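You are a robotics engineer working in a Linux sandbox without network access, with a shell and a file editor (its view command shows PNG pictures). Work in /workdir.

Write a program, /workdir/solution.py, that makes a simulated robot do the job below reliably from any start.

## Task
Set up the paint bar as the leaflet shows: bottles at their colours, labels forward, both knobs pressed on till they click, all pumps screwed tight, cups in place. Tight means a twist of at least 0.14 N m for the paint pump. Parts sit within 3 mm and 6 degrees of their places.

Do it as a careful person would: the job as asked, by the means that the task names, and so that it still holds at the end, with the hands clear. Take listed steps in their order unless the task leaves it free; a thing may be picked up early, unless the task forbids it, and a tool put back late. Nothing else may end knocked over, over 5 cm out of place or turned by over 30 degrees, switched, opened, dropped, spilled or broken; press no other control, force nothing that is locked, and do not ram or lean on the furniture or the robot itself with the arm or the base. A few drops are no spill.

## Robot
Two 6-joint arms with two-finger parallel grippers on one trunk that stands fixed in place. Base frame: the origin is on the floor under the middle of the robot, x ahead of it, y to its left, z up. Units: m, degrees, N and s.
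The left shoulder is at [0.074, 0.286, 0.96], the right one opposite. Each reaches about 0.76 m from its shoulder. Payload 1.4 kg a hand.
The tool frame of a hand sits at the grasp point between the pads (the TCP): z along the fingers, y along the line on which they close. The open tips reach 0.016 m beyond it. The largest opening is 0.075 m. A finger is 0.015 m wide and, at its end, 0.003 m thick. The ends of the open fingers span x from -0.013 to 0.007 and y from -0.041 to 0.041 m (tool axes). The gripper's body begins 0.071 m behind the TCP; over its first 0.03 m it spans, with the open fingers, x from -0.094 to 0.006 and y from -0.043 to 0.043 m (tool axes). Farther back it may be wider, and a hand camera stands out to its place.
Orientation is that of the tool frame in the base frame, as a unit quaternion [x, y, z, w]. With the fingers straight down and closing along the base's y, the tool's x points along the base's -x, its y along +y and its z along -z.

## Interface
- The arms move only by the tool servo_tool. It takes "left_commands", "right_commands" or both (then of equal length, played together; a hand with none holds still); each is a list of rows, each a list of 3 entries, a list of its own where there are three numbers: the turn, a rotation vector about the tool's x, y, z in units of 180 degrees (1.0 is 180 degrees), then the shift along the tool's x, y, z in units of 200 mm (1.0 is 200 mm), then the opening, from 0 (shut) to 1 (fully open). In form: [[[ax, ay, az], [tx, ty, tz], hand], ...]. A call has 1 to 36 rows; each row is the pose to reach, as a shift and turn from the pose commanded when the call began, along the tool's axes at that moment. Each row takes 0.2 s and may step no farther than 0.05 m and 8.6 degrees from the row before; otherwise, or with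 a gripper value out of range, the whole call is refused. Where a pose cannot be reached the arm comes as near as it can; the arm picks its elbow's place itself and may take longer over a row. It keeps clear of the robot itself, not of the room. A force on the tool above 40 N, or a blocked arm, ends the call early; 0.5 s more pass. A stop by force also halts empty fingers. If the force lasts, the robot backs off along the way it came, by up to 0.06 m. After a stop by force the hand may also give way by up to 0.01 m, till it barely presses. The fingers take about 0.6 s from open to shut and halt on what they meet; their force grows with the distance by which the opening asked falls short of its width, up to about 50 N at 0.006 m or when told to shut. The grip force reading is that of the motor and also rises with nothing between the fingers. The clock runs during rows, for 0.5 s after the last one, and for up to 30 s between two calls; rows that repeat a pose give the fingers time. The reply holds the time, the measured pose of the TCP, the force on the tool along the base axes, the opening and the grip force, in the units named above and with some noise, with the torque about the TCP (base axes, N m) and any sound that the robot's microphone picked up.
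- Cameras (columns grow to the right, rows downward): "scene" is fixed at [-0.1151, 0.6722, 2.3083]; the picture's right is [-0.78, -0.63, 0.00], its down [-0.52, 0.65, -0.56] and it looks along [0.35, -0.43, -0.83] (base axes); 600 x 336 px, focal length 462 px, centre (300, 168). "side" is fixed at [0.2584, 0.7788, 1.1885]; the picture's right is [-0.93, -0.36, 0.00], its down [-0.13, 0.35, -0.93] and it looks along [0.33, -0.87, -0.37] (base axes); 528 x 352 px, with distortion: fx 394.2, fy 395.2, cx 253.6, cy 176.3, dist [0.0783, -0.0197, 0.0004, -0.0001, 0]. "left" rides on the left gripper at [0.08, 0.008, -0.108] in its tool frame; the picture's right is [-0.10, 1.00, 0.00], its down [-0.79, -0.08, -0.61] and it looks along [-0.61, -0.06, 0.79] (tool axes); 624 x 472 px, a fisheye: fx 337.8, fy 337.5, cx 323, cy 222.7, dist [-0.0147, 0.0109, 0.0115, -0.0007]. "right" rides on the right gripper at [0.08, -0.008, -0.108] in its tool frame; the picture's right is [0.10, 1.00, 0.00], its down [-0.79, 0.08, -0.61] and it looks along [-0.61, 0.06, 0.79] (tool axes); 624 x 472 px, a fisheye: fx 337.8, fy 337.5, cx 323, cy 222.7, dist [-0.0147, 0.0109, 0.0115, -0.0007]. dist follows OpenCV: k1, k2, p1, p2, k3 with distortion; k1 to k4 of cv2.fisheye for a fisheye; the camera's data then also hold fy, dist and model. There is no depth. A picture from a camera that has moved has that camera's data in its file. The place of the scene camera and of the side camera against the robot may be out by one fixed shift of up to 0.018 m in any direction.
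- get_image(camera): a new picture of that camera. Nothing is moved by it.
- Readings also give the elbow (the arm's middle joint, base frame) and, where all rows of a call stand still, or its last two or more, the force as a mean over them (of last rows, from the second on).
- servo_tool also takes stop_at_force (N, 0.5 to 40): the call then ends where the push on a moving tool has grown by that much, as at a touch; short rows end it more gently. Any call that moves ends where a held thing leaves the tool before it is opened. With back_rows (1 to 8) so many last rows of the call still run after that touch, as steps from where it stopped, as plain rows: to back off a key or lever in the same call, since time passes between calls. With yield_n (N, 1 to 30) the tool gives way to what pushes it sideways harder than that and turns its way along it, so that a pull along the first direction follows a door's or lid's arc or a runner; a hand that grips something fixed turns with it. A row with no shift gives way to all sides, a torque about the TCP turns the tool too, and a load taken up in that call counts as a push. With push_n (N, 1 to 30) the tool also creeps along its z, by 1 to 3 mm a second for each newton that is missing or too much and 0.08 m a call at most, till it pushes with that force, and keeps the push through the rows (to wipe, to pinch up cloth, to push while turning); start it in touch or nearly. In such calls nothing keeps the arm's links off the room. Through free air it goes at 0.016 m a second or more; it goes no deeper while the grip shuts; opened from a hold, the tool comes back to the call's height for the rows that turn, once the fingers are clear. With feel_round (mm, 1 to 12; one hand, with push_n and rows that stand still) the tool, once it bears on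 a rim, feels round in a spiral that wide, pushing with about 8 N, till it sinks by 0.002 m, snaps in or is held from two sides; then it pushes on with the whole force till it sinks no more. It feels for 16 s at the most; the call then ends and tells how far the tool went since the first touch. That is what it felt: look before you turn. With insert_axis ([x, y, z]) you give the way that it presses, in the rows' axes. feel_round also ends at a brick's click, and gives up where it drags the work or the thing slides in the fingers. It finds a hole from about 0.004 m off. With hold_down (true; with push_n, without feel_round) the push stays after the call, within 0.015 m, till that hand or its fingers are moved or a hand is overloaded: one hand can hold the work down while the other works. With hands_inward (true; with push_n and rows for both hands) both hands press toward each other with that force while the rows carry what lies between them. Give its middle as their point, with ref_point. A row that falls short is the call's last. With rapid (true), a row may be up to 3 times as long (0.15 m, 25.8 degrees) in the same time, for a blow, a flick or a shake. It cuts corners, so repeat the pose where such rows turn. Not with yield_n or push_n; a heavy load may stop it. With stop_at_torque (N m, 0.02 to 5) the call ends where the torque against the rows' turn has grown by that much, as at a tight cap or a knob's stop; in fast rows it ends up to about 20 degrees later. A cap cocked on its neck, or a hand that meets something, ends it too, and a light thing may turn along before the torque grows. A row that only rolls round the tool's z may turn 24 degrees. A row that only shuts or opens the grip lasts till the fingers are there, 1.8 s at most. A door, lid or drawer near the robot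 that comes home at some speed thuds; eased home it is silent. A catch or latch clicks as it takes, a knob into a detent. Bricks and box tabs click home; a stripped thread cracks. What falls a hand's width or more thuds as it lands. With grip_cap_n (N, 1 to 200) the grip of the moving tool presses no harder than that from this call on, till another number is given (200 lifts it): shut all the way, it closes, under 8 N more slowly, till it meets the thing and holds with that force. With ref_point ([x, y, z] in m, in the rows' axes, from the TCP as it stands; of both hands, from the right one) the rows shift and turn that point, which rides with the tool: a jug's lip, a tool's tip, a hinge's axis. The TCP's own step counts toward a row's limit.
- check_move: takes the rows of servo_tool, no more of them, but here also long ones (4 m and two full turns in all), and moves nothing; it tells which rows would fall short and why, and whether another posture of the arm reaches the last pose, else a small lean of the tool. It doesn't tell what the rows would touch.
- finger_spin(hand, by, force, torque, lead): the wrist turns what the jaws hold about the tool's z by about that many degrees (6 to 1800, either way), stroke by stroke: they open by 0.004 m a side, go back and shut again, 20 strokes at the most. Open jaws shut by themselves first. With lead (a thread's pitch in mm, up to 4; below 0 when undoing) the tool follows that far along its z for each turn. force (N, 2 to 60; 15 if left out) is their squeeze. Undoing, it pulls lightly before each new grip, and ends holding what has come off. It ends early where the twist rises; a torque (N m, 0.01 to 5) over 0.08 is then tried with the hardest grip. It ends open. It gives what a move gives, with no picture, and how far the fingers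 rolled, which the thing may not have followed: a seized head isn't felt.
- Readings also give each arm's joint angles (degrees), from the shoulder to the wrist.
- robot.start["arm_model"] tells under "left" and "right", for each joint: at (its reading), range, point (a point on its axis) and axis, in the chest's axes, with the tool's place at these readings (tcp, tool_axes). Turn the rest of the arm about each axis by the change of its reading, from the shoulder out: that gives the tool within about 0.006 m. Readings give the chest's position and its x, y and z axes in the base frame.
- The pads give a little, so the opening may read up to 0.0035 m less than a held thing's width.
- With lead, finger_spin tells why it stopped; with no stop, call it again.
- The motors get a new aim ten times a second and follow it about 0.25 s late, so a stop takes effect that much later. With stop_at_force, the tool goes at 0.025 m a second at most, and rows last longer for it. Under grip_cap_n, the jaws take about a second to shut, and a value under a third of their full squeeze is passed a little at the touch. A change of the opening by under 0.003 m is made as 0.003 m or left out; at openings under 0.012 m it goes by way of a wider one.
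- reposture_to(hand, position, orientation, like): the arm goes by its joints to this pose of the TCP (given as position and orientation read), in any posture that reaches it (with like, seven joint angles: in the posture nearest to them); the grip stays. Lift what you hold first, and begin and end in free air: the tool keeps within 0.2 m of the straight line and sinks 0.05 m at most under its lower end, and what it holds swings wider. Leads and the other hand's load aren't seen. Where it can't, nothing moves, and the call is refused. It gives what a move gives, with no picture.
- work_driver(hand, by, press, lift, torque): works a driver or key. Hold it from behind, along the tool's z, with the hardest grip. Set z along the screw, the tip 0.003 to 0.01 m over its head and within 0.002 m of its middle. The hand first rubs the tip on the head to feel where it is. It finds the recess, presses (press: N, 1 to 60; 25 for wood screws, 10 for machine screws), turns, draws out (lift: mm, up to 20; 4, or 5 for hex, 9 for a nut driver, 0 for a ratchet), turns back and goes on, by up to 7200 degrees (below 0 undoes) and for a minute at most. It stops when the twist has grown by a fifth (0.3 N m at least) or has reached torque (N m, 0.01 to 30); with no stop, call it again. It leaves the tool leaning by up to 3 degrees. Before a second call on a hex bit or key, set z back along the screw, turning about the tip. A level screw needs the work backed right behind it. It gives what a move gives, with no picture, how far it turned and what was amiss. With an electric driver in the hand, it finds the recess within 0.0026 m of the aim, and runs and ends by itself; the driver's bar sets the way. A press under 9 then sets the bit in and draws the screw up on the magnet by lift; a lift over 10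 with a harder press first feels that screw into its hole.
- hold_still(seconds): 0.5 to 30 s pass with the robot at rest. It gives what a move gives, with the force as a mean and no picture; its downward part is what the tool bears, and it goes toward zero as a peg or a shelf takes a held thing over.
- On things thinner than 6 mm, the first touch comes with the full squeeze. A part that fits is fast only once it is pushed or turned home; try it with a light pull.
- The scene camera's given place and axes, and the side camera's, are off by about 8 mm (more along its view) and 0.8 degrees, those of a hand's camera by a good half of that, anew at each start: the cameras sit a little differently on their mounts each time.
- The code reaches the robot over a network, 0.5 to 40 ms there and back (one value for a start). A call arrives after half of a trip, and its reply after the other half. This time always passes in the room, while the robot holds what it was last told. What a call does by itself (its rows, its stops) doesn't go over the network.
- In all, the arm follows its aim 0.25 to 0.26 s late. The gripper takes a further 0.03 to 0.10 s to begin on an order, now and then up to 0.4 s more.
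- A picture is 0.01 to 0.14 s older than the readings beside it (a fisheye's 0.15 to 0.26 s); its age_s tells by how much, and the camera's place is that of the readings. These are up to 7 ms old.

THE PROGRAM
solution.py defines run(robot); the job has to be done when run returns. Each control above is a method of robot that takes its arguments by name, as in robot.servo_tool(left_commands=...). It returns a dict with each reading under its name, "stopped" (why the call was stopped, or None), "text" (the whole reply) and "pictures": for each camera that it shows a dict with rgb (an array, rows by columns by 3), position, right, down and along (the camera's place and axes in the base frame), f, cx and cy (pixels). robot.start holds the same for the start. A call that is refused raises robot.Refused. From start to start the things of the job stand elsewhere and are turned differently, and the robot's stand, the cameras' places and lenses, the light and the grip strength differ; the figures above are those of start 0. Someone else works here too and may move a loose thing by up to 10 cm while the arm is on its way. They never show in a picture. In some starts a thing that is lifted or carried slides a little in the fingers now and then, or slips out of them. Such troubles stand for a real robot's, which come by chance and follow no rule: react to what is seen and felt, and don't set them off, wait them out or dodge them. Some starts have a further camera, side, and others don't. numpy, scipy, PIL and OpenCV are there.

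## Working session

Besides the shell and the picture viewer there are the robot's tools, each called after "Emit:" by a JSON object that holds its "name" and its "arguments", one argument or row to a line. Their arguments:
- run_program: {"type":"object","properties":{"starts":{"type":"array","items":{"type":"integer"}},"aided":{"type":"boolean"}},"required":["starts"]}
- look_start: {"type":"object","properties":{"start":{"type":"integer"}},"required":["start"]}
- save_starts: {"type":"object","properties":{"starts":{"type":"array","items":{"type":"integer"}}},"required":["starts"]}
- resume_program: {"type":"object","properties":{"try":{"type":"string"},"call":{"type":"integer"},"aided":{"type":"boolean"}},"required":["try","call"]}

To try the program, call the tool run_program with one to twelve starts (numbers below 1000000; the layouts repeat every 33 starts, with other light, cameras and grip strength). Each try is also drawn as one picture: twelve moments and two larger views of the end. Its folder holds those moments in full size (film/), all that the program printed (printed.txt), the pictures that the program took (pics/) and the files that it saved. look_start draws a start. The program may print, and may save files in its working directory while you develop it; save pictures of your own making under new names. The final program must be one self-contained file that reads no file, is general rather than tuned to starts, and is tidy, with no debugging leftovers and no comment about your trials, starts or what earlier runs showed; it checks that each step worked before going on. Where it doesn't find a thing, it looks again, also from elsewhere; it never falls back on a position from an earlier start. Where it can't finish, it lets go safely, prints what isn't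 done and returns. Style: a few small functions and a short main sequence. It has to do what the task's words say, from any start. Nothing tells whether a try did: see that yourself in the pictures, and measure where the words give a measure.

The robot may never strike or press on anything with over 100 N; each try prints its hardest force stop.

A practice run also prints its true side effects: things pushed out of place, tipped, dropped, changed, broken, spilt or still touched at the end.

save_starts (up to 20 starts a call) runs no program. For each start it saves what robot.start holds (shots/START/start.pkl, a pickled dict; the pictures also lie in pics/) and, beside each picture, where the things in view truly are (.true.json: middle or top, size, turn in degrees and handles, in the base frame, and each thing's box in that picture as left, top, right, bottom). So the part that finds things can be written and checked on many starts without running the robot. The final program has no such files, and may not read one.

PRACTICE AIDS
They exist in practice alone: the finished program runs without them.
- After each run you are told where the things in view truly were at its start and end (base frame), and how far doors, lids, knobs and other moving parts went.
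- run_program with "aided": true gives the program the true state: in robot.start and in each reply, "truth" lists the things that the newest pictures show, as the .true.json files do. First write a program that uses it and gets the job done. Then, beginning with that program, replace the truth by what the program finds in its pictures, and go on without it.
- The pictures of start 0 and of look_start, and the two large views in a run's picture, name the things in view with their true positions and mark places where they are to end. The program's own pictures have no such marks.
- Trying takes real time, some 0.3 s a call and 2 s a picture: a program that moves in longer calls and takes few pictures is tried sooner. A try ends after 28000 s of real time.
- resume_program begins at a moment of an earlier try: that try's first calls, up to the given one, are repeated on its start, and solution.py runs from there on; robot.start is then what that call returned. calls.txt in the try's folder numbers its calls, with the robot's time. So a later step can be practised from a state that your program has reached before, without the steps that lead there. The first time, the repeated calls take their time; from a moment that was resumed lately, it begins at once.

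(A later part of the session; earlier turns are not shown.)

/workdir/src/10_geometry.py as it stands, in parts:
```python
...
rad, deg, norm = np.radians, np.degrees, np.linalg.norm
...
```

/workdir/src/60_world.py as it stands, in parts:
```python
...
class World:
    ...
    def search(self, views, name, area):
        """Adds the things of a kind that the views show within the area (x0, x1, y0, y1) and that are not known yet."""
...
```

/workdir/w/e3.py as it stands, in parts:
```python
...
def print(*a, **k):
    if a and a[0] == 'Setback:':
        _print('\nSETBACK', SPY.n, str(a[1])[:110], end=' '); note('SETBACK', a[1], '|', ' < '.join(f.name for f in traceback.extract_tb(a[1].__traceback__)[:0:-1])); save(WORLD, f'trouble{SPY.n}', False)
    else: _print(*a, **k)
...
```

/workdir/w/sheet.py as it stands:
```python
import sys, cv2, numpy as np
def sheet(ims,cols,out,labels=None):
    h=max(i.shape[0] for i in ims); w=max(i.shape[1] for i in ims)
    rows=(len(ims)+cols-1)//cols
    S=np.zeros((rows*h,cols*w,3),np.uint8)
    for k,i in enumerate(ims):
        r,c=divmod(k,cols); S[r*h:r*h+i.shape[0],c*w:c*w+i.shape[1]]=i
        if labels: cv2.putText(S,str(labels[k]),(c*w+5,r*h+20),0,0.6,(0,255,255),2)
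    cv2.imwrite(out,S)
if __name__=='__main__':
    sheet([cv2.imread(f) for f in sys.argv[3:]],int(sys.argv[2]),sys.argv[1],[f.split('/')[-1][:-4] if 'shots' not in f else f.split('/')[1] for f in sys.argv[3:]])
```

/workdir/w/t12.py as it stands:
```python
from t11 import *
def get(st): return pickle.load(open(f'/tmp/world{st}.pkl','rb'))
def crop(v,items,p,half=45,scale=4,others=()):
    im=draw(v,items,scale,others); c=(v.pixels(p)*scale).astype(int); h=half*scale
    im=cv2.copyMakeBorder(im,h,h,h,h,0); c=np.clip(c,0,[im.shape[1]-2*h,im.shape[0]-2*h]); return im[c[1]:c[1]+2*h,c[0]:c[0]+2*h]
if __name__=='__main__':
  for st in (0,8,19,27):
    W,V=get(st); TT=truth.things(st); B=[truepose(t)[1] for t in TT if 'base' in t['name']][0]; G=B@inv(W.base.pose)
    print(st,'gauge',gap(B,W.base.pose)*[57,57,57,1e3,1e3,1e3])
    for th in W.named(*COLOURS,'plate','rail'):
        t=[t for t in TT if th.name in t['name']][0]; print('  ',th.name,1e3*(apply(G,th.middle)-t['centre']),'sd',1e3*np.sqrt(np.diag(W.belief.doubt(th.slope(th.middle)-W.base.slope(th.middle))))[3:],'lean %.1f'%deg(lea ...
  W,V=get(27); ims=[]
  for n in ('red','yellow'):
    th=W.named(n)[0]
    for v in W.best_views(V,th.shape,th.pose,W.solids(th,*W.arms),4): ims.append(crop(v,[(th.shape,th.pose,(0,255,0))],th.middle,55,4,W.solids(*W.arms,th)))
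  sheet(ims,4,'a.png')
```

```bash
cd /workdir; cat src/80_handling.py src/90_main.py; cat w/build.py w/h.py w/e3.py
```

```text
# ---------------------------------------------------------------- taking and putting

SQUEEZE = {"cup": 5, "pump": 30}


def reach_for(world, plan, thing):
    """Brings the open fingers round the thing, guided by the hand's camera."""
    arm, planned = plan.arm, thing.pose
    park(world, world.other(arm))
    arm.grip(plan.grip["opening"])
    travel(world, arm, arm.joints.solve(planned @ plan.grip["pose"] @ BACK_OFF))
    for back_off in (0.02, 0.0):
        world.look(arm, thing)
        if thing.missed or norm(gap(planned, thing.pose)[3:]) > 0.015:
            raise Trouble(f"the {thing.name} is not where it was")
        arm.settle(thing.pose @ plan.grip["pose"] @ at(z=-back_off), 0.0015, 2)


def shut(plan, thing, force):
    plan.arm.grip(0, force)
    if not -0.005 < plan.arm.width - plan.grip["width"] < 0.004:
        let_go(plan.arm, plan.grip["opening"])
        raise Trouble(f"the fingers missed the {thing.name}")


def close_on(plan, thing):
    """Shuts the fingers; the thing then rides on the hand."""
    arm = plan.arm
    shut(plan, thing, SQUEEZE.get(thing.name, 200))
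    off_centre = (inv(arm.pose) @ thing.pose @ plan.grip["pose"])[1, 3]
    thing.put(arm.joints, shifted(thing.pose, -off_centre * arm.pose[:3, 1]), thing.play(2) + spread(1, 1))
    arm.load, arm.held_width = thing, arm.width


def let_go(arm, opening):
    thing, arm.load = arm.load, None
    if thing:
        thing.put(None, thing.pose, thing.play(2))
    arm.grip(opening)
    arm.glide(arm.pose @ BACK_OFF)


def take(world, plan, thing):
    reach_for(world, plan, thing)
    lift = pick_lift(thing)
    close_on(plan, thing)
    plan.arm.glide(shifted(plan.arm.pose, UP * lift))
    world.look(plan.arm, thing)


def set_down(world, arm, place, opening):
    thing = arm.load
    travel(world, arm, arm.joints.solve(shifted(place, UP * 0.03) @ inv(thing.local)))
    world.look(arm, thing)
    arm.glide(shifted(place, UP * 0.005) @ inv(thing.local))
    arm.glide(place @ inv(thing.local), 0.006, -UP * (thing.kind.weight + 0.5))
    let_go(arm, opening)
    world.look(arm, thing)


def handiest(world, name):
    """The loose thing of this kind that is easiest to take."""
    loose = [thing for thing in world.named(name) if not thing.parent]
    if not loose:
        raise Trouble(f"no {name} is to be seen")
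    return min(loose, key=lambda thing: min(taking_costs(world, arm, thing, GRIPS[name]).min() for arm in world.arms))


def fetch(world, thing, seat):
    """Takes the thing with a grip that can seat it, laying it down on the way if need be. Gives the plan."""
    for _ in range(4):
        if len(thing.doubtful_faces) or thing.name in ("knob", "pump"):
            examine(world, thing)
        plan, final = plan_move(world, thing, world.base.pose @ seat.poses, seat.depth + HOVER)
        if not plan.arm:
            raise Trouble(f"there is no way to take the {thing.name}")
        place = inv(world.base.pose) @ plan.place
        take(world, plan, thing)
        if final:
            return plan._replace(place=place)
        set_down(world, plan.arm, plan.place, plan.grip["opening"])
    raise Trouble(f"there is no way to seat the {thing.name}")


# ---------------------------------------------------------------- seating

HOVER = 0.012


def over(world, arm, place, height, beside=(0, 0)):
    """The tool's pose that holds the load this high over its place on the base."""
    return world.base.pose @ shifted(place, (*beside, height)) @ inv(arm.load.local)


def height_over(world, thing, place):
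    """How far the thing is over its place, where it is farthest."""
    return (apply(inv(world.base.pose) @ thing.pose, thing.shape.skin) - apply(place, thing.shape.skin))[:, 2].max()


def sits(world, thing, place):
    beside = norm((inv(world.base.pose) @ thing.pose - place)[:2, 3])
    return not thing.missed and beside < 0.007 and abs(height_over(world, thing, place) + 0.003) < 0.0072


def line_up(world, arm, place, height):
    """Holds the load this high over its place, as both cameras see it."""
    thing, seen = arm.load, []
    world.belief.loosen(thing, thing.play(1.5))
    world.belief.loosen(world.base, world.base.play(0.7))
    for _ in range(3):
        arm.settle(over(world, arm, place, height), 0.002, 2)
        for eye in (arm, world.other(arm)):
            seen += world.look(eye, world.base, thing)
        if thing not in seen or not any(world.base in (each, each.parent) for each in seen):
            raise Trouble(f"the {thing.name} is not to be seen over its seat")
        step = gap(arm.pose, over(world, arm, place, height))
        if norm(step[3:]) + 0.1 * norm(step[:3]) < 0.004:
            break
    if thing.name in FACES and thing.signs.max() > thing.signs[0] + 0.5:
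        raise Trouble(f"the {thing.name} is the wrong way round")


def sunk(world, arm, spot, rim):
    """How far a spot of the tool is under a height of the base."""
    return rim - apply(inv(world.base.pose) @ arm.pose, spot)[2]


def hook_in(world, arm, place, seat):
    """Tips the load so that one corner dips into the seat, and draws it into the seat's corner, twisting a little."""
    corner, way = place[:3, 3] + seat.foot, np.sign(seat.foot[:2])
    spot, push = apply(arm.load.local @ inv(place), corner), world.base.pose[:3, :3] @ (*way * seat.draw, -1)

    def tipped(twist):
        turn = Rotation.from_rotvec([-0.002 / seat.foot[1], 0.002 / seat.foot[0], twist * 0.0008 / seat.foot[0]])
        return at(*corner) @ pose(turn.as_matrix()) @ at(*-corner) @ place

    arm.settle(over(world, arm, tipped(0), seat.rim + 0.003, -0.0025 * way), 0.0012, 3, spot)
    arm.glide(over(world, arm, tipped(0), seat.rim - 0.005, -0.0025 * way), 0.004, -UP, spot)
    for twist in (0, 1, -1, 2, -2):
        arm.glide(over(world, arm, tipped(twist), max(seat.rim - 0.007, 0)), 0.004, push, spot)
        note('hook', twist, 1e3 * (apply(inv(world.base.pose) @ arm.pose, spot) - corner))
        if sunk(world, arm, spot, corner[2] + seat.rim) > min(0.0065, seat.rim / 2):
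            arm.glide(over(world, arm, place, 0), 0.004, push - UP * arm.load.kind.weight, spot)
            return True
    return False


# Where to try beside the spot at which a seat is seen.
PECKS = [(0, 0)] + [radius * np.array([np.cos(angle), np.sin(angle)]) for radius in (0.0015, 0.003) for angle in rad([0, 180, 90, 270]) + 300 * radius]


def peck_in(world, arm, place, seat):
    """Dips the load's foot into its seat; where it lands on the rim, it tries beside."""
    spot = apply(arm.load.local, seat.foot)
    for beside in PECKS:
        arm.settle(over(world, arm, place, seat.rim + 0.003, beside), 0.0007, 4, spot)
        arm.glide(over(world, arm, place, seat.rim - 0.007, beside), 0.004, -0.5 * UP, spot)
        depth = sunk(world, arm, spot, apply(place, seat.foot)[2] + seat.rim)
        note('peck', 1e3 * np.array(beside), 'sunk %.1f' % (1e3 * depth))
        if depth > 0.004:
            return True
        arm.glide(over(world, arm, place, seat.rim + 0.004, beside))
    return False


def lower_in(world, arm, place, seat):
    """Lowers the load into its seat. Tells whether it is seen to sit there."""
    thing = arm.load
    line_up(world, arm, place, seat.depth + 0.006)
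    if seat.rim < seat.depth:
        arm.glide(over(world, arm, place, seat.rim + 0.008), 0.01)
        line_up(world, arm, place, seat.rim + 0.008)
    if not (hook_in if seat.draw else peck_in)(world, arm, place, seat):
        return False
    arm.glide(over(world, arm, place, 0), 0.006, -UP * (thing.kind.weight + 1))
    for eye in (arm, world.other(arm)):
        world.look(eye, world.base, thing)
    note('sits', '%.1f' % (1e3 * height_over(world, thing, place)), true_of(world, thing))
    return sits(world, thing, place)


def insert(world, plan, seat):
    """Brings the load over its seat and puts it in, under the other hand's eye."""
    arm, place, thing = plan.arm, plan.place, plan.arm.load
    travel(world, arm, arm.joints.solve(over(world, arm, place, seat.depth + HOVER)))
    low, points = over(world, arm, place, 0), apply(thing.pose, thing.shape.skin)
    watcher = watch(world, arm, points[points[:, 2] < points[:, 2].min() + 0.055], np.array([low, low @ BACK_OFF]))
    for _ in range(3):
        if lower_in(world, arm, place, seat):
            let_go(arm, plan.grip["opening"])
            world.look(watcher, world.base, thing)
            note('sits', '%.1f' % (1e3 * height_over(world, thing, place)))
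            if not sits(world, thing, place):
                break
            return thing.put(world.base, world.base.pose @ place, spread((0.3, 0.3, 1), 0.6))
        arm.glide(over(world, arm, place, seat.depth + 0.006))
    raise Trouble(f"the {thing.name} does not sit in its seat")


# ---------------------------------------------------------------- making fast

TIGHT = 0.22
PITCH = 0.003


def press_on(world, knob):
    """Presses on the knob with the shut fingers, harder and harder, till it clicks."""
    grips = WORKING_GRIPS["knob"]
    rated = [(arm, taking_costs(world, arm, knob, grips)) for arm in world.arms]
    plan = min((Plan(costs.min(), arm, grips[costs.argmin()], None) for arm, costs in rated), key=lambda plan: plan.cost)
    if plan.cost == np.inf:
        raise Trouble("there is no way to press the knob")
    arm, tip = plan.arm, np.array([0, 0, 0.016])
    reach_for(world, plan, knob)
    arm.heard.clear()
    arm.glide(shifted(arm.pose, -0.005 * UP), 0.004, -2 * UP, tip)
    touch = arm.pose
    for force in (8, 14, 20, 25, 30, 34, 37):
        arm.glide(pose(touch[:3, :3], arm.pose[:3, 3]), 0.008, -force * UP, tip)
        note('press', force, 1e3 * (arm.pose - touch)[:3, 3], arm.force, arm.heard[-1])
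        knob.fast = any("snap" in sound or "click" in sound for sound in arm.heard)
        if knob.fast or norm(gap(touch, arm.pose)[3:]) > 0.02:
            break
    arm.glide(touch, 0.02, 0 * UP)
    arm.glide(arm.pose @ BACK_OFF)
    if not knob.fast:
        raise Trouble("the knob does not click")


def turn_once(world, pump):
    """Turns the pump's collar for one stroke, or till it is tight. The grip is so light that it slips before the thread is harmed."""
    plan = plan_stroke(world, pump, WORKING_GRIPS["pump"], pump.pose @ at(yaw=-rad(np.arange(0, 241, 10))), 0.045)
    if not plan.arm:
        raise Trouble("there is no way to turn the pump")
    arm, hard = plan.arm, 0
    reach_for(world, plan, pump)
    shut(plan, pump, 18)
    tool, axis = arm.pose, at(*pump.pose[:3, 3])
    note('stroke', arm.side, len(plan.place), 'w %.1f' % (1e3 * arm.width), arm.reply[arm.side + '_grasp_force'], true_of(world, pump))
    for angles in np.array_split(rad(np.arange(5, 10 * len(plan.place) - 9, 5)), (len(plan.place) + 1) // 3):
        screw = at(z=-PITCH * angles / (2 * np.pi), yaw=-angles)
        arm.follow(arm.joints.solve(axis @ screw @ inv(axis) @ tool), 0.02, -2 * UP)
        twists = [arm.twist(axis[:3, 3])]
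        while len(twists) < 3 and twists[0] > TIGHT - 0.08:
            arm.pause()
            twists.append(arm.twist(axis[:3, 3]))
        note('turned %.0f' % deg(angles[-1]), 'twist', np.round(twists, 2).tolist(), arm.force, arm.heard[-1])
        hard = hard + 1 if np.mean(twists) > TIGHT else 0
        if not hard:
            step = angles[-1] - angles[0] + rad(5)
            pump.local = pump.local @ at(z=-PITCH * step / (2 * np.pi), yaw=-step)
        if hard == 2 or hard and np.mean(twists) > TIGHT + 0.06:
            pump.fast = True
            break
    arm.glide(arm.pose, 0.02, 0 * UP)
    let_go(arm, plan.grip["opening"])


def screw_on(world, pump):
    for _ in range(14):
        pump.orient()
        pump.signs *= 0.5 / max(pump.signs.max(), 0.5)
        turn_once(world, pump)
        if pump.fast:
            return
    raise Trouble("the pump does not get tight")


FASTEN = {"knob": press_on, "pump": screw_on}


# ---------------------------------------------------------------- the base

CARRY = 0.028


def base_goal(world):
    """Near the robot, midway between the trays, with its front towards the robot."""
    trays = [tray.pose[1, 3] for tray in world.named("left tray", "right tray")]
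    return at(max(world.edge + 0.085, 0.40), np.mean(trays) if len(trays) == 2 else world.base.pose[1, 3], TABLE, -np.pi / 2)


def base_way(start, goal, turn):
    """The poses of the base as it is drawn to the goal's place and then turned by this angle, just off the table."""
    shift = (goal - start)[:3, 3] * (1, 1, 0)
    drawn = shifted(start, np.linspace(0 * shift, shift, int(100 * norm(shift)) + 2) + UP * CARRY)
    return np.r_[drawn, drawn[-1] @ at(yaw=np.linspace(0, turn, int(12 * abs(turn)) + 2)[1:])]


def clear_site(world):
    """Lays aside the parts that are where the base is to stand."""
    site = [(BASE, base_goal(world))]
    for thing in world.named(*PARTS):
        if not thing.parent and clearance(site, apply(thing.pose, thing.shape.skin)).min() < 0.012:
            plan = min(plans(world, thing, free_places(world, thing, site), 0.03, False), key=lambda plan: plan.cost, default=NO_PLAN)
            if not plan.arm:
                raise Trouble(f"there is no room for the {thing.name}")
            take(world, plan, thing)
            set_down(world, plan.arm, plan.place, plan.grip["opening"])


def carry_base(world, plan):
    arm, base = plan.arm, world.base
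    reach_for(world, plan, base)
    close_on(plan, base)
    tools = plan.place @ inv(base.local)
    try:
        arm.settle(tools[0], 0.003, 2)
        arm.follow(arm.joints.solve(tools), 0.02)
    finally:
        down = shifted(arm.pose, UP * (tools[0, 2, 3] - CARRY - arm.pose[2, 3]))
        arm.glide(down, 0.008)
        arm.glide(down, 0.008, -UP * base.kind.weight)
        let_go(arm, plan.grip["opening"])
        base.put(None, at(*base.pose[:2, 3], TABLE, heading(base.pose)), base.play(4))
    world.look(arm, base)


def place_base(world):
    """Sets the empty base where both arms can work on it."""
    base = world.base
    for _ in range(8):
        goal = base_goal(world)
        turn = wrap(heading(goal) - heading(base.pose))
        if norm((goal - base.pose)[:2, 3]) < 0.02 and abs(turn) < rad(7):
            return
        clear_site(world)
        ways = [base_way(base.pose, goal, each) for each in (turn, turn - np.sign(turn) * 2 * np.pi)]
        plan = min((plan_stroke(world, base, GRIPS["base"], way, CARRY) for way in ways), key=lambda plan: plan.cost)
        if not plan.arm:
            raise Trouble("the base is out of reach")
        carry_base(world, plan)


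# ---------------------------------------------------------------- when something has gone wrong

def draw_clear(world, arm):
    """Raises the load straight up till it is free of the other things."""
    thing = arm.load
    raised = shifted(thing.pose, np.outer(np.arange(0, 0.13, 0.01), UP))
    free = clearance(world.solids(thing, *world.arms), apply(raised, thing.shape.skin)).min(1) > 0.005
    arm.glide(raised[free.argmax()] @ inv(thing.local), 0.01)


def lay_aside(world, arm):
    """Frees a hand: what it holds goes to the handiest free place."""
    thing = arm.load
    world.look(arm, thing)
    if arm.width < arm.held_width - 0.003 or arm.width < 0.002:
        thing.lost = True
        return let_go(arm, WIDEST / 2)
    draw_clear(world, arm)
    grip = np.array([(inv(thing.local), arm.width, min(arm.width + 0.016, WIDEST), 0, False)], GRIP)
    places = free_places(world, thing, count=400)
    costs = rate(world, arm, thing, places, grip, 0.03)[:, 0]
    if not np.isfinite(costs).any():
        raise Trouble(f"there is no room for the {thing.name}")
    set_down(world, arm, places[costs.argmin()], grip["opening"][0])
    thing.orient()


def free_hands(world):
    for arm in sorted(world.arms, key=lambda arm: bool(arm.load)):
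        if arm.load:
            lay_aside(world, arm)
        park(world, arm)


def persist(world, step, *arguments):
    """Does a step. After a setback it frees the hands, looks the table over and tries again. Tells whether it was done."""
    for world.setbacks in range(7):
        try:
            if world.setbacks:
                free_hands(world)
                survey(world)
            step(world, *arguments)
            return True
        except Trouble as trouble:
            print("Setback:", trouble)
    return False


# ---------------------------------------------------------------- the job

def occupant(world, seat):
    """The thing that sits in the seat, if any."""
    return next((thing for thing in world.named(seat.name)
                 if thing.parent is world.base and norm((thing.local - seat.poses[0])[:2, 3]) < 0.02), None)


def is_done(world, seat):
    thing = occupant(world, seat)
    return bool(thing) and (thing.fast or seat.name not in FASTEN)


def install(world, seat):
    if not any(thing.parent is world.base for thing in world.things):
        place_base(world)
    if not occupant(world, seat):
        insert(world, fetch(world, handiest(world, seat.name), seat), seat)
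    if not is_done(world, seat):
        FASTEN[seat.name](world, occupant(world, seat))


def run(robot):
    world = World(robot)
    if persist(world, survey):
        for seat in SEATS:
            if not persist(world, install, seat):
                break
    persist(world, free_hands)
    undone = [seat.name for seat in SEATS if not is_done(world, seat)]
    print("Not done: " + ", ".join(undone) if undone else "The paint bar is set up.")
import glob
def source(upto='99'): return ''.join(open(f).read() for f in sorted(glob.glob('/workdir/src/*.py')) if f.split('/')[-1][:2]<=upto)
if __name__=='__main__':
    import sys
    s=source()
    if sys.argv[1]!='final': s='''__name__ = 'sol'
import sys
class _M:
    def __getattr__(s, n):
        if n not in globals(): raise AttributeError(n)
        return globals()[n]
sys.modules['sol'] = _M()
'''+s+open('/workdir/w/h.py').read()+open(sys.argv[1]).read()
    compile(s,'solution.py','exec'); open('/workdir/solution.py','w').write(s)


# ---- dev harness
import os, pickle, time, sys, traceback
np.set_printoptions(suppress=True, linewidth=170, precision=1)
for _v in list(globals().values()):
    if isinstance(_v, type) and _v.__module__ == '<run_path>': _v.__module__ = 'sol'
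START = int(os.getcwd().split('start')[-1].split('_')[0])
class Spy:
    def __init__(s, robot, n=0): s.r, s.start, s.n, s.t, s.truth, s.f = robot, robot.start, n, robot.start.get('t', 0), robot.start.get('truth', []), open('log.txt', 'w')
    def __getattr__(s, name):
        if name == 'Refused': return s.r.Refused
        def call(**k):
            r = getattr(s.r, name)(**k); s.n += 1; s.t = r.get('t', s.t); s.last = r
            if r.get('truth'): s.truth = r['truth']
            side = 'left' if 'left_commands' in k or k.get('hand') == 'left' else 'right'
            if name == 'servo_tool': FR.append((side, k[side + '_commands'], read_tool(r, side), r.get('stopped'), r[side + '_contact_force'], r[side + '_ft_torque'], dict(CTX)))
            if name == 'get_image': s.f.write(f"{s.n} pic {k['camera']}\n")
            else:
                extra = ' '.join(l for l in r['text'].split('\n') if l and not l.startswith(('left', 'right', 'chest', 't:', 'truth', '{', ' ', 'stopped')))[:400]
                s.f.write(f"{s.n} t={s.t:.1f} {name[:6]} {side[0]} rows={len(k.get(side + '_commands', []))} {({a: b for a, b in k.items() if 'commands' not in a}) or ''} p={1e3 * np.array(r[side + '_position'])} F={r[side + '_contact_force']} M={r[side + '_ft_torque']} w={1e3 * r[side + '_width']:.1f} {(r.get('stopped') or '')[:70]} {extra}\n")
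            s.f.flush(); return r
        return call
def say(*a):
    print(*a); SPY.f.write('## ' + ' '.join(map(str, a)) + '\n')
def note(*a): SPY.f.write('#  ' + ' '.join(map(str, a)) + '\n')
def save(world, tag, loud=True):
    for a in world.arms: a.robot = None
    pickle.dump((world, SPY.n), open(f'ck_{tag}.pkl', 'wb'))
    for a in world.arms: a.robot = SPY
    pickle.dump(FR, open('fr.pkl', 'wb')); note(f'[{tag}] call {SPY.n} t={SPY.t:.0f} cpu={time.process_time():.0f}')
    if loud: print(f'{tag[:2]}{SPY.n}', end=' ')
def begin(robot):
    """A fresh world, or the one saved at the moment that is resumed (named in /workdir/w/resume.txt)."""
    global SPY
    if robot.start.get('t', 0) < 1:
        SPY = Spy(robot); FR.append({s: read_tool(robot.start, s) for s in SIDES}); return World(SPY)
    class U(pickle.Unpickler):
        def find_class(s, m, n): return globals()[n] if n in globals() and not m.startswith(('numpy', 'scipy')) else super().find_class(m, n)
    world, n = U(open(dict(l.split() for l in open('/workdir/w/resume.txt'))[str(START)], 'rb')).load(); SPY = Spy(robot, n)
    for a in world.arms: a.robot = SPY
    for t in world.known: t.kind = KINDS[t.name]; t.shape = t.kind.shape
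    return world
def true_of(world, thing):
    """The truth entry nearest to a thing, and the belief's error against the base (mm, base axes)."""
    B = [t for t in SPY.truth if 'base' in t['name']]
    m = [t for t in SPY.truth if thing.name in t['name'] and (thing.name != 'cup' or 'rail' not in t['name'])]
    if not B or not m: return None
    TB = at(*B[0]['centre'][:2], B[0]['foot_top_z'][0], rad(B[0]['yaw'])); mine = apply(inv(world.base.pose), thing.middle)
    t = min(m, key=lambda t: norm(apply(inv(TB), np.array(t['centre'])) - mine)); c = apply(inv(TB), np.array(t['centre']))
    return f"{thing.name} true {1e3 * c} yaw {wrap(t['yaw'] - B[0]['yaw'], 360):.0f} tilt {t['tilt']} z {t['foot_top_z']} | mine {1e3 * mine} yaw {deg(heading(inv(world.base.pose) @ thing.pose)):.1f} tilt {deg(lean(thing.pose)):.1f}"
_match, _look, FOUND = World.match, World.look, []
def _m(self, view, thing, slips=(0,)):
    global VIEW; VIEW = view; before = thing.pose; f = _match(self, view, thing, slips); FOUND.append((thing, f, before)); return f
def _l(self, arm, *things):
    FOUND.clear(); state = pickle.dumps([(t.name, t.pose, self.belief.doubt(t.slope(t.pose[:3, 3]) - arm.camera.slope(t.pose[:3, 3]))) for t in self.things]); r = _look(self, arm, *things); v = VIEW
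    pickle.dump((v.rgb, v.free, v.dist, v.focal, v.middle, v.table, v.camera, [(t.name, t.pose) for t in self.things], state, [(b.centres, b.radii) for b, _ in v.screens], arm.pose, arm.width), open(f'v_{SPY.n}.pkl', 'wb'))
    note('look', SPY.n, arm.side[0], ' '.join('%s %.2f/%d%s(%.0f)' % (t.name[:3], f.support, f.count, '' if t.proved_by(f) else '!', 1e3 * norm(gap(b, f.pose)[3:])) for t, f, b in FOUND if f.count and (t in things or t.missed or t.parent)))
    return r
World.match, World.look = _m, _l
_follow, FR, CTX = Arm.follow, [], {}
def _f(self, path, pace=0.04, push=None, spot=None):
    CTX.update(load=self.load and (self.load.name, self.load.local), push=push, aim=path[-1]); n = SPY.n
    try: _follow(self, path, pace, push, spot)
    finally:
        CTX.clear(); g = gap(forward(self.side, path[-1]), forward(self.side, self.joints.q))
        if SPY.n > n: SPY.f.seek(SPY.f.tell() - 1); SPY.f.write(f" err={1e3 * g[3:]} {deg(norm(g[:3])):.1f} {'' if push is None else 'P%s' % push}\n")
Arm.follow = _f
_take = take
def take(world, plan, thing):
    note('take', thing.name, plan.arm.side, 'cost %.1f tilt %.0f w %.0f' % (plan.cost, deg(np.arccos(-(thing.pose @ plan.grip['pose'])[2, 2])), 1e3 * plan.grip['width']), 'signs', thing.signs[:4]); _take(world, plan, thing); note('width %.1f' % (1e3 * plan.arm.width), true_of(world, thing))
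_print = print
def print(*a, **k):
    if a and a[0] == 'Setback:':
        _print('\nSETBACK', SPY.n, str(a[1])[:110], end=' '); note('SETBACK', a[1], '|', ' < '.join(f.name for f in traceback.extract_tb(a[1].__traceback__)[:0:-1])); save(WORLD, f'trouble{SPY.n}', False)
    else: _print(*a, **k)
_survey = survey
def survey(world):
    _survey(world); m = [(n, k.number - len(world.named(n))) for n, k in KINDS.items() if len(world.named(n)) < k.number]; note('missing', m)
    if m: print('missing', m, end=' ')
def run(robot):
    global WORLD
    WORLD = world = begin(robot); ok = True
    if not world.things:
        ok = persist(world, survey); save(world, 'survey')
    for k, seat in enumerate(SEATS):
        if is_done(world, seat): continue
        if not ok or not (ok := persist(world, install, seat)): break
        note('done', true_of(world, occupant(world, seat))); save(world, f'{seat.name}{k}')
    persist(world, free_hands); save(world, 'end')
    print('\nundone', [seat.name for seat in SEATS if not is_done(world, seat)], 'cpu %.0f' % time.process_time())
```

```bash
cd /workdir; for s in 4 11 17; do tail -n 3 runs/016_start$s/printed.txt | cut -c1-300; grep -c . runs/016_start$s/log.txt; grep "\[end\]" runs/016_start$s/log.txt; ls -l --time-style=full-iso runs/016_start$s/ck_survey.pkl runs/016_start$s/ck_end.pkl | awk '{print $5,$7,$9}'; done; du -sh runs; df -h /workdir | tail -1; free -m; cat w/t31.py; cat w/vis.py | head -40; cat w/dry.py
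```

```text
SETBACK 2586 there is no way to take the pump 
SETBACK 2642 there is no way to take the pump en2643 
undone ['pump', 'rail', 'cup', 'cup', 'cup', 'cup'] cpu 183
3257
#  [end] call 2643 t=3270 cpu=183
424894 17:14:25.762249533 runs/016_start4/ck_end.pkl
416235 16:03:47.509250248 runs/016_start4/ck_survey.pkl
SETBACK 480 the right arm was stopped in row 4 (right hand): the held thing left the tool; the commanded pose is now the m pl575 kn647 kn739 pu894 pu1053 pu1254 pu1444 ra1490 cu1545 
SETBACK 1553 the cup is not where it was cu1664 cu1709 cu1756 en1759 
undone [] cpu 151
2306
#  [end] call 1759 t=2342 cpu=151
421791 16:56:35.713982013 runs/016_start11/ck_end.pkl
416237 16:03:50.127089577 runs/016_start11/ck_survey.pkl
SETBACK 1290 there is no way to seat the pump pu1565 ra1606 cu1649 cu1702 cu1740 
SETBACK 1767 the cup is not to be seen over its seat cu1874 en1878 
undone [] cpu 159
2463
#  [end] call 1878 t=2481 cpu=159
422868 16:59:58.525373456 runs/016_start17/ck_end.pkl
398101 16:03:45.863089481 runs/016_start17/ck_survey.pkl
3.5G	runs
/dev/vda        252G  5.4G   76G   7% /
               total        used        free      shared  buff/cache   available
Mem:            3984         292        3769          13          93        3692
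Swap:              0           0           0
from t21 import *
from collections import Counter
def why(W,a,th,G,lift):
    tools=th.pose@G['pose']; qs=a.joints.solve(np.stack([tools, tools @ BACK_OFF, shifted(tools, UP * lift)],1)); ok=np.isfinite(strain(qs).max(-1))
    names=[t.name for t in W.things if t is not th]+['arm','trunk','table']; S=W.obstacles(a,th); C=Counter(); widths=np.stack([G[k] for k in('opening','opening','width')],1)
    bad={}
    for n,s in zip(names,S): bad[n]=bad.get(n,False)|~np.isfinite(tightness(a,[s],qs[ok],widths[ok]).max(-1))
    for k in range(ok.sum()): C[' '.join(n for n in bad if bad[n][k])]+=1
    print(th.name,th.pose[:3,3],'reach',ok.sum(),C.most_common(7))
if __name__=='__main__':
  for st in (13,19,3,8,0):
    W,V=get(st); [park(a) for a in W.arms]; W.things.remove(W.named('plate')[0]); a=W.arms[1]
    y=np.mean([t.pose[1,3] for t in W.named('left tray','right tray')]); W.base.put(None,at(max(W.edge+0.085,.4),y,TABLE,-np.pi/2),spread(1,1))
    for th in W.named('knob','pump'):
        G=GRIPS[th.name]; c=rate(W,a,th,th.pose[None],G,pick_lift(th))[0]
        if np.isfinite(c).sum()<3: print(st,end=' '); why(W,a,th,G,0.01); print('     tray z',W.named('right tray')[0].pose[2,3]*1e3, 'lean %.1f'%deg(lean(th.pose)))
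import sys,pickle,os
os.environ.setdefault('OMP_NUM_THREADS','1')
sys.path.insert(0,'/workdir/w')
import build; exec(build.source())
from sheet import sheet
np.set_printoptions(suppress=True,linewidth=170,precision=2)
def picpose(p): return pose(np.array([p['right'],p['down'],p['along']]).T,p['position'])
def toolpose(r,s): return pose(Rotation.from_quat(r[s+'_orientation']).as_matrix(),r[s+'_position'])
def draw(view,items,scale=2,others=(),im=None):
    if im is None: im=cv2.resize(view.rgb[...,::-1],None,fx=scale,fy=scale,interpolation=cv2.INTER_CUBIC)
    for shape,T,col in items:
        px,n,pa,_=view.outline(shape,T,[o for o in others if o[1] is not T])
        for p,d in zip(px,n):
            t=d[::-1]*[1,-1]*1.2; a,b=(((p+k*t+0.5)*scale-0.5)*16 for k in(1,-1))
            cv2.line(im,tuple(a.astype(int).tolist()),tuple(b.astype(int).tolist()),col,1,cv2.LINE_AA,4)
    return im
def tablecolour(rgb):
    x=rgb.reshape(-1,3)[::7].astype(float)+1; c=np.log(x); a=c[:,0]-c[:,1]; b=c[:,2]-c[:,1]
    g=np.log(rgb[395:465,260:360].reshape(-1,3).mean(0)+1); a0,b0=g[0]-g[1],g[2]-g[1]
    m=(abs(a-a0+0.11)<0.06)&(abs(b-b0+0.03)<0.08)&(x[:,1]>70)
    return np.median(x[m],0)
def truepose(t):
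    n=t['name']; y=rad(t['yaw']); c=t['centre']
    if 'base' in n: return BASE,at(c[0],c[1],0.74,y)
    if 'bottle' in n and t['tilt']==0: return BOTTLES[n.split()[0]],at(c[0],c[1],c[2]-0.068,y)
    if 'rail' in n: return RAIL,at(c[0],c[1],c[2]-0.008,y)
    if 'plate' in n: return PLATE,at(c[0],c[1],c[2]-0.004,y)
    if 'cup' in n: return CUP,at(c[0],c[1],c[2]-0.016,y)
def skew(v): return np.cross(np.eye(3),v)
def camdoubt(v,T,a=0.05,d=0.012):
    G=np.eye(6); G[3:,:3]=-skew(T[:3,3]-v.camera[:3,3]); return G@np.diag([a]*3+[d]*3)**2@G.T+np.diag([0.01]*3+[0.002]*3)**2
def mkview(l):
    s=l['cam']; v=View(l['pic'],l['r'][s+'_width'],inv(toolpose(l['r'],s))@picpose(l['pic'])); v.camera=picpose(l['pic']); v.table=tablecolour(v.rgb); return v
def refine(make,p0,obs,fixed=(),it=4,sig=2.0,prior=None):
    """obs: list of [view,T,others]; shape parameters (mm) with every view's pose free"""
    names=[k for k in p0 if k not in fixed]; p=dict(p0)
    for _ in range(it):
        S=make(**p); A=np.eye(len(names))/sig**2; b=np.array([p0[k]-p[k] for k in names])/sig**2; rs=[]
        Ss=[make(**{**p,k:p[k]+1e-3}) for k in names]
        for o in obs:
# kinematic dry run, no pictures
from t12 import *
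import vis
class Dry:
    Refused=KeyboardInterrupt
    def __init__(s,W): s.W=W; s.t=0; s.n=0; s.st={a.side:[forward(a.side,a.joints.q),a.width] for a in W.arms}; s.width=None; s.twist=0
    def reply(s):
        r={'stopped':None}
        for k,(T,w) in s.st.items(): r.update({k+'_position':T[:3,3],k+'_orientation':Rotation.from_matrix(T[:3,:3]).as_quat(),k+'_width':w,k+'_contact_force':[0,0,0],k+'_ft_torque':[0,0,s.twist],k+'_grasp_force':0,'heard':'snap'})
        return r
    def servo_tool(s,**k):
        for side in SIDES:
            if rows:=k.get(side+'_commands'):
                assert len(rows)<=36; P=np.array([np.eye(4)]+[pose(Rotation.from_rotvec(np.pi*np.array(r[0])).as_matrix(),0.2*np.array(r[1])) for r in rows]); g=gap(P[:-1],P[1:])
                assert norm(g[:,:3],axis=1).max()<rad(8.6) and norm(g[:,3:],axis=1).max()<0.05,(deg(norm(g[:,:3],axis=1).max()),norm(g[:,3:],axis=1).max())
                s.st[side]=[s.st[side][0]@P[-1],rows[-1][2]*WIDEST or s.width]; s.t+=0.5+0.2*len(rows); s.n+=1
        return s.reply()
vis.STIFFNESS=vis.STIFFNESS*1e3; vis.SLACK=vis.SLACK*1e-3; vis.SLACK_GAIN=vis.SLACK_GAIN*0; vis.true_of=lambda *a:0; vis.note=lambda *a:0
def dry(st):
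    W=get(st)[0] if isinstance(st,int) else ck(*st); R=Dry(W)
    W.setbacks=0
    for a in W.arms: a.heard=[]; a.robot=R; a.order,a.slack,a.trim=a.joints.q,np.zeros(6),np.zeros(6)
    for t in W.things: t.kind=KINDS[t.name]; t.shape=t.kind.shape; t.missed=False; t.fast=False
    def look(arm,*things):
        R.t+=0.7
        for t in things:
            if t.name in FACES: t.signs=np.eye(len(t.signs))[0]*2
        return list(things)
    W.look=look; return W,R
_reach=reach_for
def reach_for(world,plan,thing):
    plan.arm.robot.width=plan.grip['width']; OUT.append('%s:%s%.1f/t%d/w%d'%(thing.name[:2],plan.arm.side[0],plan.cost,deg(np.arccos(-(thing.pose@plan.grip['pose'])[2,2])),1e3*plan.grip['width'])); _reach(world,plan,thing)
vis.reach_for=reach_for; OUT=[]
_turn=turn_once
def turn_once(world,pump):
    z=pump.local[2,3]; _turn(world,pump); OUT[-1]='(%s%d)'%(OUT[-1][3],round((z-pump.local[2,3])/PITCH*360)); pump.fast=pump.local[2,3]<0.1447-0.0058
vis.turn_once=turn_once
if __name__=='__main__':
    for st in sys.argv[1:]:
        W,R=dry(int(st) if st.isdigit() else st.split(':')); t=time.time(); OUT.clear()
        for seat in SEATS:
            try:
                if not is_done(W,seat): install(W,seat)
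            except Trouble as e:
                OUT.append(str(e).upper())
                for a in W.arms:
                    if a.load: a.load.put(W.base,W.base.pose@seat.poses[0],spread(1,1))
                    a.load=None; a.joints.stand_at(posture(a,*SURVEY[-1])); a.order=a.joints.q; R.st[a.side][0]=forward(a.side,a.order)
        print(st,' '.join(OUT),'| sim %.0f s, %d calls, cpu %.0f'%(R.t,R.n,time.time()-t),flush=True)
```

```bash
cd /workdir; cat > w/t40.py <<'E'
import re, numpy as np, sys
np.set_printoptions(suppress=True, precision=1, linewidth=160)
for f in sys.argv[1:]:
    rows=[]
    for l in open(f'runs/{f}/log.txt'):
        m=re.search(r'^(\d+) .*rows=(\d+).*F=\[(.*?)\].*err=\[(.*?)\] (\S+) ?(P?)',l)
        if m and not m.group(6):
            F=np.array(eval(m.group(3))); e=np.array(m.group(4).split(),float)
            rows.append((int(m.group(1)),int(m.group(2)),np.linalg.norm(F),np.linalg.norm(e),float(m.group(5))))
    r=np.array(rows); print(f,len(r)); print(np.percentile(r[:,2:],[50,90,99,100],axis=0).T)
    bad=r[(r[:,2]>5)|(r[:,3]>12)|(r[:,4]>3)]; print(len(bad)); print(' | '.join('%d r%d F%.0f e%.0f a%.1f'%tuple(b) for b in bad[:30]))
E
python w/t40.py 016_start4 016_start11 016_start17
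```

```text
016_start4 1133
[[  1.1   2.1   8.7  28. ]
 [  2.    4.6  34.7 551.7]
 [  0.4   0.8   5.6 134.4]]
35
65 r7 F1 e15 a2.0 | 69 r5 F1 e28 a4.5 | 137 r4 F7 e2 a0.3 | 138 r15 F5 e3 a0.2 | 142 r5 F1 e19 a2.8 | 259 r7 F2 e18 a3.0 | 262 r5 F3 e17 a3.3 | 1587 r15 F12 e82 a15.1 | 1588 r7 F3 e86 a17.1 | 1593 r21 F1 e14 a2.0 | 1848 r7 F1 e13 a2.8 | 1996 r11 F1 e26 a6.2 | 1999 r4 F2 e13 a3.1 | 2014 r4 F8 e68 a16.2 | 2015 r26 F2 e552 a134.4 | 2016 r24 F2 e18 a2.8 | 2018 r2 F1 e12 a2.6 | 2073 r13 F1 e23 a5.7 | 2076 r4 F9 e35 a7.7 | 2077 r4 F14 e22 a5.4 | 2080 r4 F18 e39 a6.5 | 2081 r4 F28 e32 a6.0 | 2084 r6 F26 e37 a1.7 | 2085 r3 F24 e41 a0.4 | 2086 r20 F24 e525 a21.9 | 2087 r20 F2 e485 a15.5 | 2089 r18 F1 e30 a3.9 | 2090 r2 F2 e17 a3.3 | 2218 r8 F3 e19 a4.4 | 2221 r3 F6 e20 a2.0
016_start11 680
[[ 1.1  2.2  3.9  6.3]
 [ 2.1  4.   6.5 24.9]
 [ 0.4  0.7  1.3  5. ]]
7
64 r6 F6 e6 a0.9 | 65 r2 F6 e2 a0.2 | 320 r6 F1 e25 a4.2 | 324 r4 F3 e13 a2.9 | 1231 r4 F2 e16 a3.8 | 1233 r5 F2 e18 a2.4 | 1234 r28 F3 e24 a5.0
016_start17 731
[[ 1.1  2.1  4.  13. ]
 [ 2.4  4.8  7.9 28.9]
 [ 0.4  0.8  1.3  2.8]]
5
65 r6 F5 e2 a0.3 | 1232 r3 F6 e2 a0.3 | 1514 r3 F8 e15 a1.8 | 1515 r2 F13 e14 a2.8 | 1526 r4 F1 e29 a2.7
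```

```bash
cd /workdir; cat w/lg.sh; export W=150; w/lg.sh 016 11 318 325; echo; w/lg.sh 016 11 1226 1235; echo; w/lg.sh 016 17 1508 1527; echo;  w/lg.sh 016 4 63 70
```

```text
#!/bin/bash
# lg.sh run start from to
awk -v a=$3 -v b=$4 '{if ($1+0>0) n=$1+0; if (n>=a && n<=b) print}' /workdir/runs/$(printf %03d $((10#$1)))_start$2/log.txt | grep -v "rows=1  p" | grep -v " pic " | sed "s/servo_ //; s/left joints allow.*//; s/right joints allow.*//; s/ M=\[[^]]*\]/${M:+&}/; s/stop_at_force/saf/; s/  */ /g" | cut -c1-${W:-190}
318 t=398.5 l rows=2 p=[661.4 423.4 874.4] F=[-1.2, 0.0, 0.0] w=50.1 err=[1.7 0.8 1. ] 0.5 
319 t=399.5 l rows=1 {'grip_cap_n': 200} p=[661.6 423.6 874.7] F=[-1.0, -0.5, 0.5] w=22.8 
320 t=401.1 l rows=6 p=[670.2 425.8 928. ] F=[0.6, 0.5, -0.3] w=0.0 stopped in row 6 (left hand): the held thing left the tool; the comman err=[ 8.6 2
# SETBACK the left arm was stopped in row 6 (left hand): the held thing left the tool; the commanded pose is now the measured one | take_stop < play <
# [trouble320] call 320 t=401 cpu=44
# look 322 l red 0.04/47!(3)
323 t=403.0 l rows=1 {'grip_cap_n': 200} p=[670.3 426.3 927.3] F=[0.8, 0.8, 0.5] w=38.1 
324 t=404.3 l rows=4 p=[638.4 451.2 933.8] F=[3.2, 0.6, -0.2] w=38.1 err=[ -5.3 1.2 -11.9] 2.9 
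325 t=408.1 l rows=16 p=[ 269.5 471.4 1033.5] F=[1.9, 0.7, -0.3] w=38.1 err=[ 2.7 -2.2 3.5] 0.7 

1226 t=1623.0 r rows=10 p=[440. -9.9 900.2] F=[0.0, -1.4, 1.2] w=31.5 err=[ 0.7 -0.6 -0.2] 0.4 P[-0. -0. -2.]
# turned 120 twist [0.02] [ 0. -1.4 1.2] None
1227 t=1625.4 r rows=9 p=[441.2 -9.7 899.8] F=[-0.9, -2.2, 0.2] w=31.5 err=[ 0.8 -1. -0.1] 0.5 P[-0. -0. -2.]
# turned 145 twist [0.03] [-0.9 -2.2 0.2] None
1228 t=1627.7 r rows=9 p=[443.1 -9.6 899.7] F=[1.3, 0.1, 3.0] w=31.5 err=[ 1.1 -0.6 0.3] 0.6 P[-0. -0. -2.]
# turned 170 twist [0.05] [1.3 0.1 3. ] None
1229 t=1628.7 r rows=2 p=[443.1 -9.7 899.8] F=[-2.4, -1.5, -0.5] w=31.5 err=[ 0. -0.1 0.1] 0.3 P[0. 0. 0.]
1230 t=1629.6 r rows=1 {'grip_cap_n': 200} p=[443.8 -9.8 900.1] F=[-0.8, -0.9, -0.8] w=47.4 
1231 t=1631.0 r rows=4 p=[450. 7.3 943.4] F=[-1.4, -1.1, -0.6] w=47.4 err=[12.2 8.7 4.6] 3.8 
1232 t=1631.9 r rows=1 {'grip_cap_n': 200} p=[450. 7.4 943.4] F=[-1.8, -1.4, -0.6] w=47.4 
1233 t=1633.4 r rows=5 p=[ 449.9 65.5 1006.8] F=[-1.6, -0.9, -1.0] w=47.4 err=[ 3. 4. 17.5] 2.4 
1234 t=1639.6 r rows=28 p=[430.7 -42. 929.2] F=[0.7, 0.4, 2.4] w=47.4 err=[-15.9 -17.6 -5.4] 5.0 

# look 1509 r pum 0.58/68(1) blu 0.86/13(1) red 0.86/13(1) pla 0.51/71(1) kno 0.78/30(3) pum 0.53/23(1) pum 0.62/14(0)
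1510 t=1973.5 r rows=3 p=[ 439.9 -133.4 911.4] F=[0.4, -0.1, 2.8] w=47.6 err=[ 1. 0.9 -2.8] 0.3 
1511 t=1974.4 r rows=2 p=[ 436.9 -132.3 914.3] F=[0.7, 0.3, -0.1] w=47.6 err=[-1.2 0.1 0. ] 0.4 
# look 1513 r pum 0.52/68(2) blu 0.85/13(2) red 0.82/13(2) yel 0.77/13(1) pla 0.56/67(0) kno 0.75/30(3) pum 0.56/14(0) pum 0.73/10(0)
1514 t=1976.8 r rows=3 p=[ 440. -126.5 909.8] F=[0.8, -0.9, 8.3] w=47.2 err=[ 5.4 2.4 13.6] 1.8 
1515 t=1977.7 r rows=2 p=[ 439.8 -126.8 908.6] F=[-0.6, -1.3, 12.9] w=47.2 err=[ 5.4 1.3 12.5] 2.8 
1516 t=1983.2 r rows=1 {'grip_cap_n': 18} p=[ 444. -122.9 908.4] F=[-0.4, -1.7, 11.4] w=33.5 
# stroke right 22 w 33.5 14.9 pump true [ 91. 34. 106.] yaw -109 tilt 2 z [0.774, 0.918] | mine [104.6 30.8 106.3] yaw 0.0 tilt 0.0
1517 t=1985.8 r rows=10 p=[ 444. -128.3 908.7] F=[-1.4, -1.2, 10.8] w=30.8 err=[-0.2 1.1 0.8] 0.7 P[-0. -0. -2.]
# turned 30 twist [0.04] [-1.4 -1.2 10.8] None
1518 t=1988.4 r rows=10 p=[ 440.9 -134. 908.3] F=[-2.0, -1.6, 11.8] w=29.6 err=[-0.7 1. 0.8] 0.9 P[-0. -0. -2.]
# turned 60 twist [0.03] [-2. -1.6 11.8] None
1519 t=1991.4 r rows=10 p=[ 435.8 -136.4 908. ] F=[-1.9, 0.0, 9.5] w=28.9 err=[-0.6 2. 0.7] 0.9 P[-0. -0. -2.]
# turned 90 twist [-0.02] [-1.9 0. 9.5] None
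1520 t=1994.0 r rows=10 p=[ 431.9 -134.8 907.8] F=[-1.4, 1.3, 13.4] w=28.5 err=[1.8 3.9 0.6] 1.4 P[-0. -0. -2.]
# turned 120 twist [0.04] [-1.4 1.3 13.4] None
1521 t=1996.5 r rows=10 p=[ 425.4 -133. 908. ] F=[-1.1, 0.9, 12.6] w=26.5 err=[0.9 2.8 0.8] 1.2 P[-0. -0. -2.]
# turned 150 twist [-0.03] [-1.1 0.9 12.6] None
1522 t=1999.1 r rows=10 p=[ 425.4 -128.2 907.9] F=[0.6, 1.0, 11.6] w=26.1 err=[4.4 2.4 0.7] 2.1 P[-0. -0. -2.]
# turned 180 twist [0.03] [ 0.6 1. 11.6] None
1523 t=2001.7 r rows=10 p=[ 424.9 -123.5 908.4] F=[0.3, 1.8, 13.1] w=25.7 err=[4.3 0.8 1.2] 2.1 P[-0. -0. -2.]
# turned 210 twist [0.07] [ 0.3 1.8 13.1] None
1524 t=2002.6 r rows=2 p=[ 425.2 -122.6 908.8] F=[2.2, 1.3, 12.4] w=25.7 err=[0.3 0.9 0.4] 0.3 P[0. 0. 0.]
1525 t=2003.8 r rows=1 {'grip_cap_n': 200} p=[ 421.9 -124.5 888. ] F=[1.7, 0.7, 0.3] w=46.8 
1526 t=2005.1 r rows=4 p=[ 419.2 -113.7 897.7] F=[0.9, -0.5, -0.1] w=46.8 err=[ -3.6 -0.4 -28.7] 2.7 
1527 t=2006.0 r rows=1 {'grip_cap_n': 200} p=[ 419.2 -113.7 897.8] F=[0.2, -0.2, -0.5] w=46.8 

63 t=88.7 l rows=3 p=[605. -7. 805.5] F=[-0.5, 0.2, -0.3] w=42.0 err=[ 2.2 -1.6 9.4] 0.6 
64 t=89.6 l rows=1 {'grip_cap_n': 200} p=[605.9 -7.9 805.9] F=[0.8, -0.9, 0.1] w=16.0 
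65 t=90.6 l rows=7 p=[612.7 -8.8 822.5] F=[-0.2, 1.0, 0.1] w=0.0 stopped in row 3 (left hand): the held thing left the tool; the comman err=[ 7.7 -5.7
66 t=91.9 l rows=4 p=[614.5 -10.8 808.1] F=[0.5, -0.8, 1.4] w=0.0 err=[ 1.4 -1.6 1.2] 0.6 
67 t=94.3 l rows=9 p=[612.1 -10.3 804.2] F=[-1.1, 0.7, 3.3] w=0.0 err=[-0.6 -0.6 -2.5] 0.4 P[-0. -0. -6.]
68 t=95.2 l rows=1 {'grip_cap_n': 200} p=[610.1 -19.1 805.8] F=[-0.5, -2.3, 3.9] w=41.5 
69 t=96.7 l rows=5 p=[575.6 -9.9 815.8] F=[0.4, -0.6, 0.1] w=41.6 err=[-12.7 8.3 -23.5] 4.5 
# SETBACK the left arm was stopped in row 3 (left hand): the held thing left the tool; the commanded pose is now the measured one | take_stop < play <
# [trouble69] call 69 t=97 cpu=26
70 t=98.7 l rows=7 p=[616.3 56.5 957.6] F=[1.3, -0.9, 0.6] w=41.6 err=[-1.1 1.2 -7.5] 1.6 
```

```bash
cd /workdir; for s in 4 11 17; do echo S$s; grep -E "^#  (take|SETB|peck)" runs/016_start$s/log.txt | sed -e 's/^#  //' -e 's/signs.*//' -e 's/peck \[.*sunk/p/' -e 's/ |.*//' -e 's/cost //' -e 's/tilt /t/' | tr '\n' ' ' | sed -e 's/take/\n/g' | grep -E "knob|pump" | cut -c1-200; done
```

```text
S4
 knob left 2.7 t44 w 18  p 8.3 
 knob right 3.7 t12 w 29  
 knob right 3.8 t10 w 29  
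 knob right 4.1 t1 w 29  
 knob right 3.4 t16 w 18  p -1.8 p -1.9 p -1.7 p -1.9 p -1.7 p -1.8 p -1.4 p -1.8 p -1.3 p -2.1 p -2.3 p -1.9 p -2.0 p -1.9 p -1.9 p -1.7 p -1.9 p -1.6 p -1.9 p -1.7 p -1.5 p -1.3 p -1.4 p -1.5 p -1.4
 knob right 2.5 t29 w 18  p -2.2 p -1.8 p -2.5 p -2.3 p -2.3 p -1.8 p -2.5 p -2.5 p -2.2 SETBACK the knob is the wrong way round 
 knob right 6.8 t2 w 18  p -0.6 p -0.2 p -0.2 p 0.1 p 7.0 SETBACK the right arm cannot reach 
 knob left 1.4 t46 w 18  p 3.4 p 2.0 p 1.8 p 1.7 p 8.5 
 pump right 3.1 t4 w 6  
 pump right 1.9 t29 w 33  
 pump right 1.7 t39 w 33  
 pump right 1.9 t29 w 33  SETBACK there is no way to seat the pump 
 pump left 2.9 t50 w 33  p 9.2 
 pump right 2.7 t26 w 12  
 pump right 2.1 t1 w 12  
 pump right 3.1 t40 w 33  SETBACK the right arm was stopped in row 7 (right hand): the arm was blocked; the commanded pose is now the measured one 
 pump right 3.1 t40 w 33  p 0.8 p 0.2 p 0.7 p 0.3 p 0.5 p 0.4 p 0.4 p -0.2 p 9.1 
 pump right 3.0 t43 w 6  
 pump right 6.8 t19 w 33  p -2.1 p -1.7 p -2.3 p -1.6 p -1.8 p -1.6 p -2.3 p -2.0 p -1.4 p 7.7 SETBACK the left arm was stopped in row 5 (left hand): the arm was blocked; the commanded pose is now the
 the pump SETBACK there is no way to 
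 the pump SETBACK there is no way to 
 the pump SETBACK there is no way to 
 the pump SETBACK there is no way to 
 the pump SETBACK there is no way to 
 the pump SETBACK there is no way to 
 the pump 
S11
 knob right 2.5 t16 w 18  p 1.9 p 1.2 p 8.4 
 knob right 3.1 t2 w 18  
 knob right 4.7 t30 w 18  p 7.9 
 pump right 2.0 t40 w 33  p 4.9 
 pump right 1.9 t40 w 33  p 0.7 p 0.9 p 0.8 p 9.2 
 pump right 2.4 t18 w 18  
 pump right 4.7 t35 w 33  p 0.1 p 3.6 p -0.1 p 0.2 p 0.2 p 8.4 
 pump right 2.8 t15 w 18  
 pump right 2.7 t41 w 33  p 0.5 p 0.4 p 0.0 p 8.7 
S17
 knob right 1.7 t47 w 18  p 5.9 SETBACK there is no way to 
 the knob 
 knob right 7.2 t30 w 18  
 knob right 3.9 t19 w 29  
 knob right 3.4 t10 w 29  
 knob right 3.0 t10 w 29  SETBACK there is no way to seat the knob 
 knob right 3.4 t9 w 18  
 knob right 3.5 t27 w 18  
 knob right 2.0 t42 w 18  p 8.2 
 pump right 1.9 t40 w 33  p 6.1 
 pump right 1.9 t40 w 33  p 7.3 
 pump right 2.9 t30 w 33  p 0.0 p 0.2 p 7.1 
 pump right 5.1 t43 w 6  
 pump right 2.2 t29 w 12  
 pump right 2.2 t31 w 12  
 pump right 2.2 t32 w 12  SETBACK there is no way to seat the pump 
 pump right 2.6 t15 w 6  
 pump right 3.1 t36 w 12  
 pump left 4.9 t22 w 33  p 0.7 p 0.2 p 5.8 
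```

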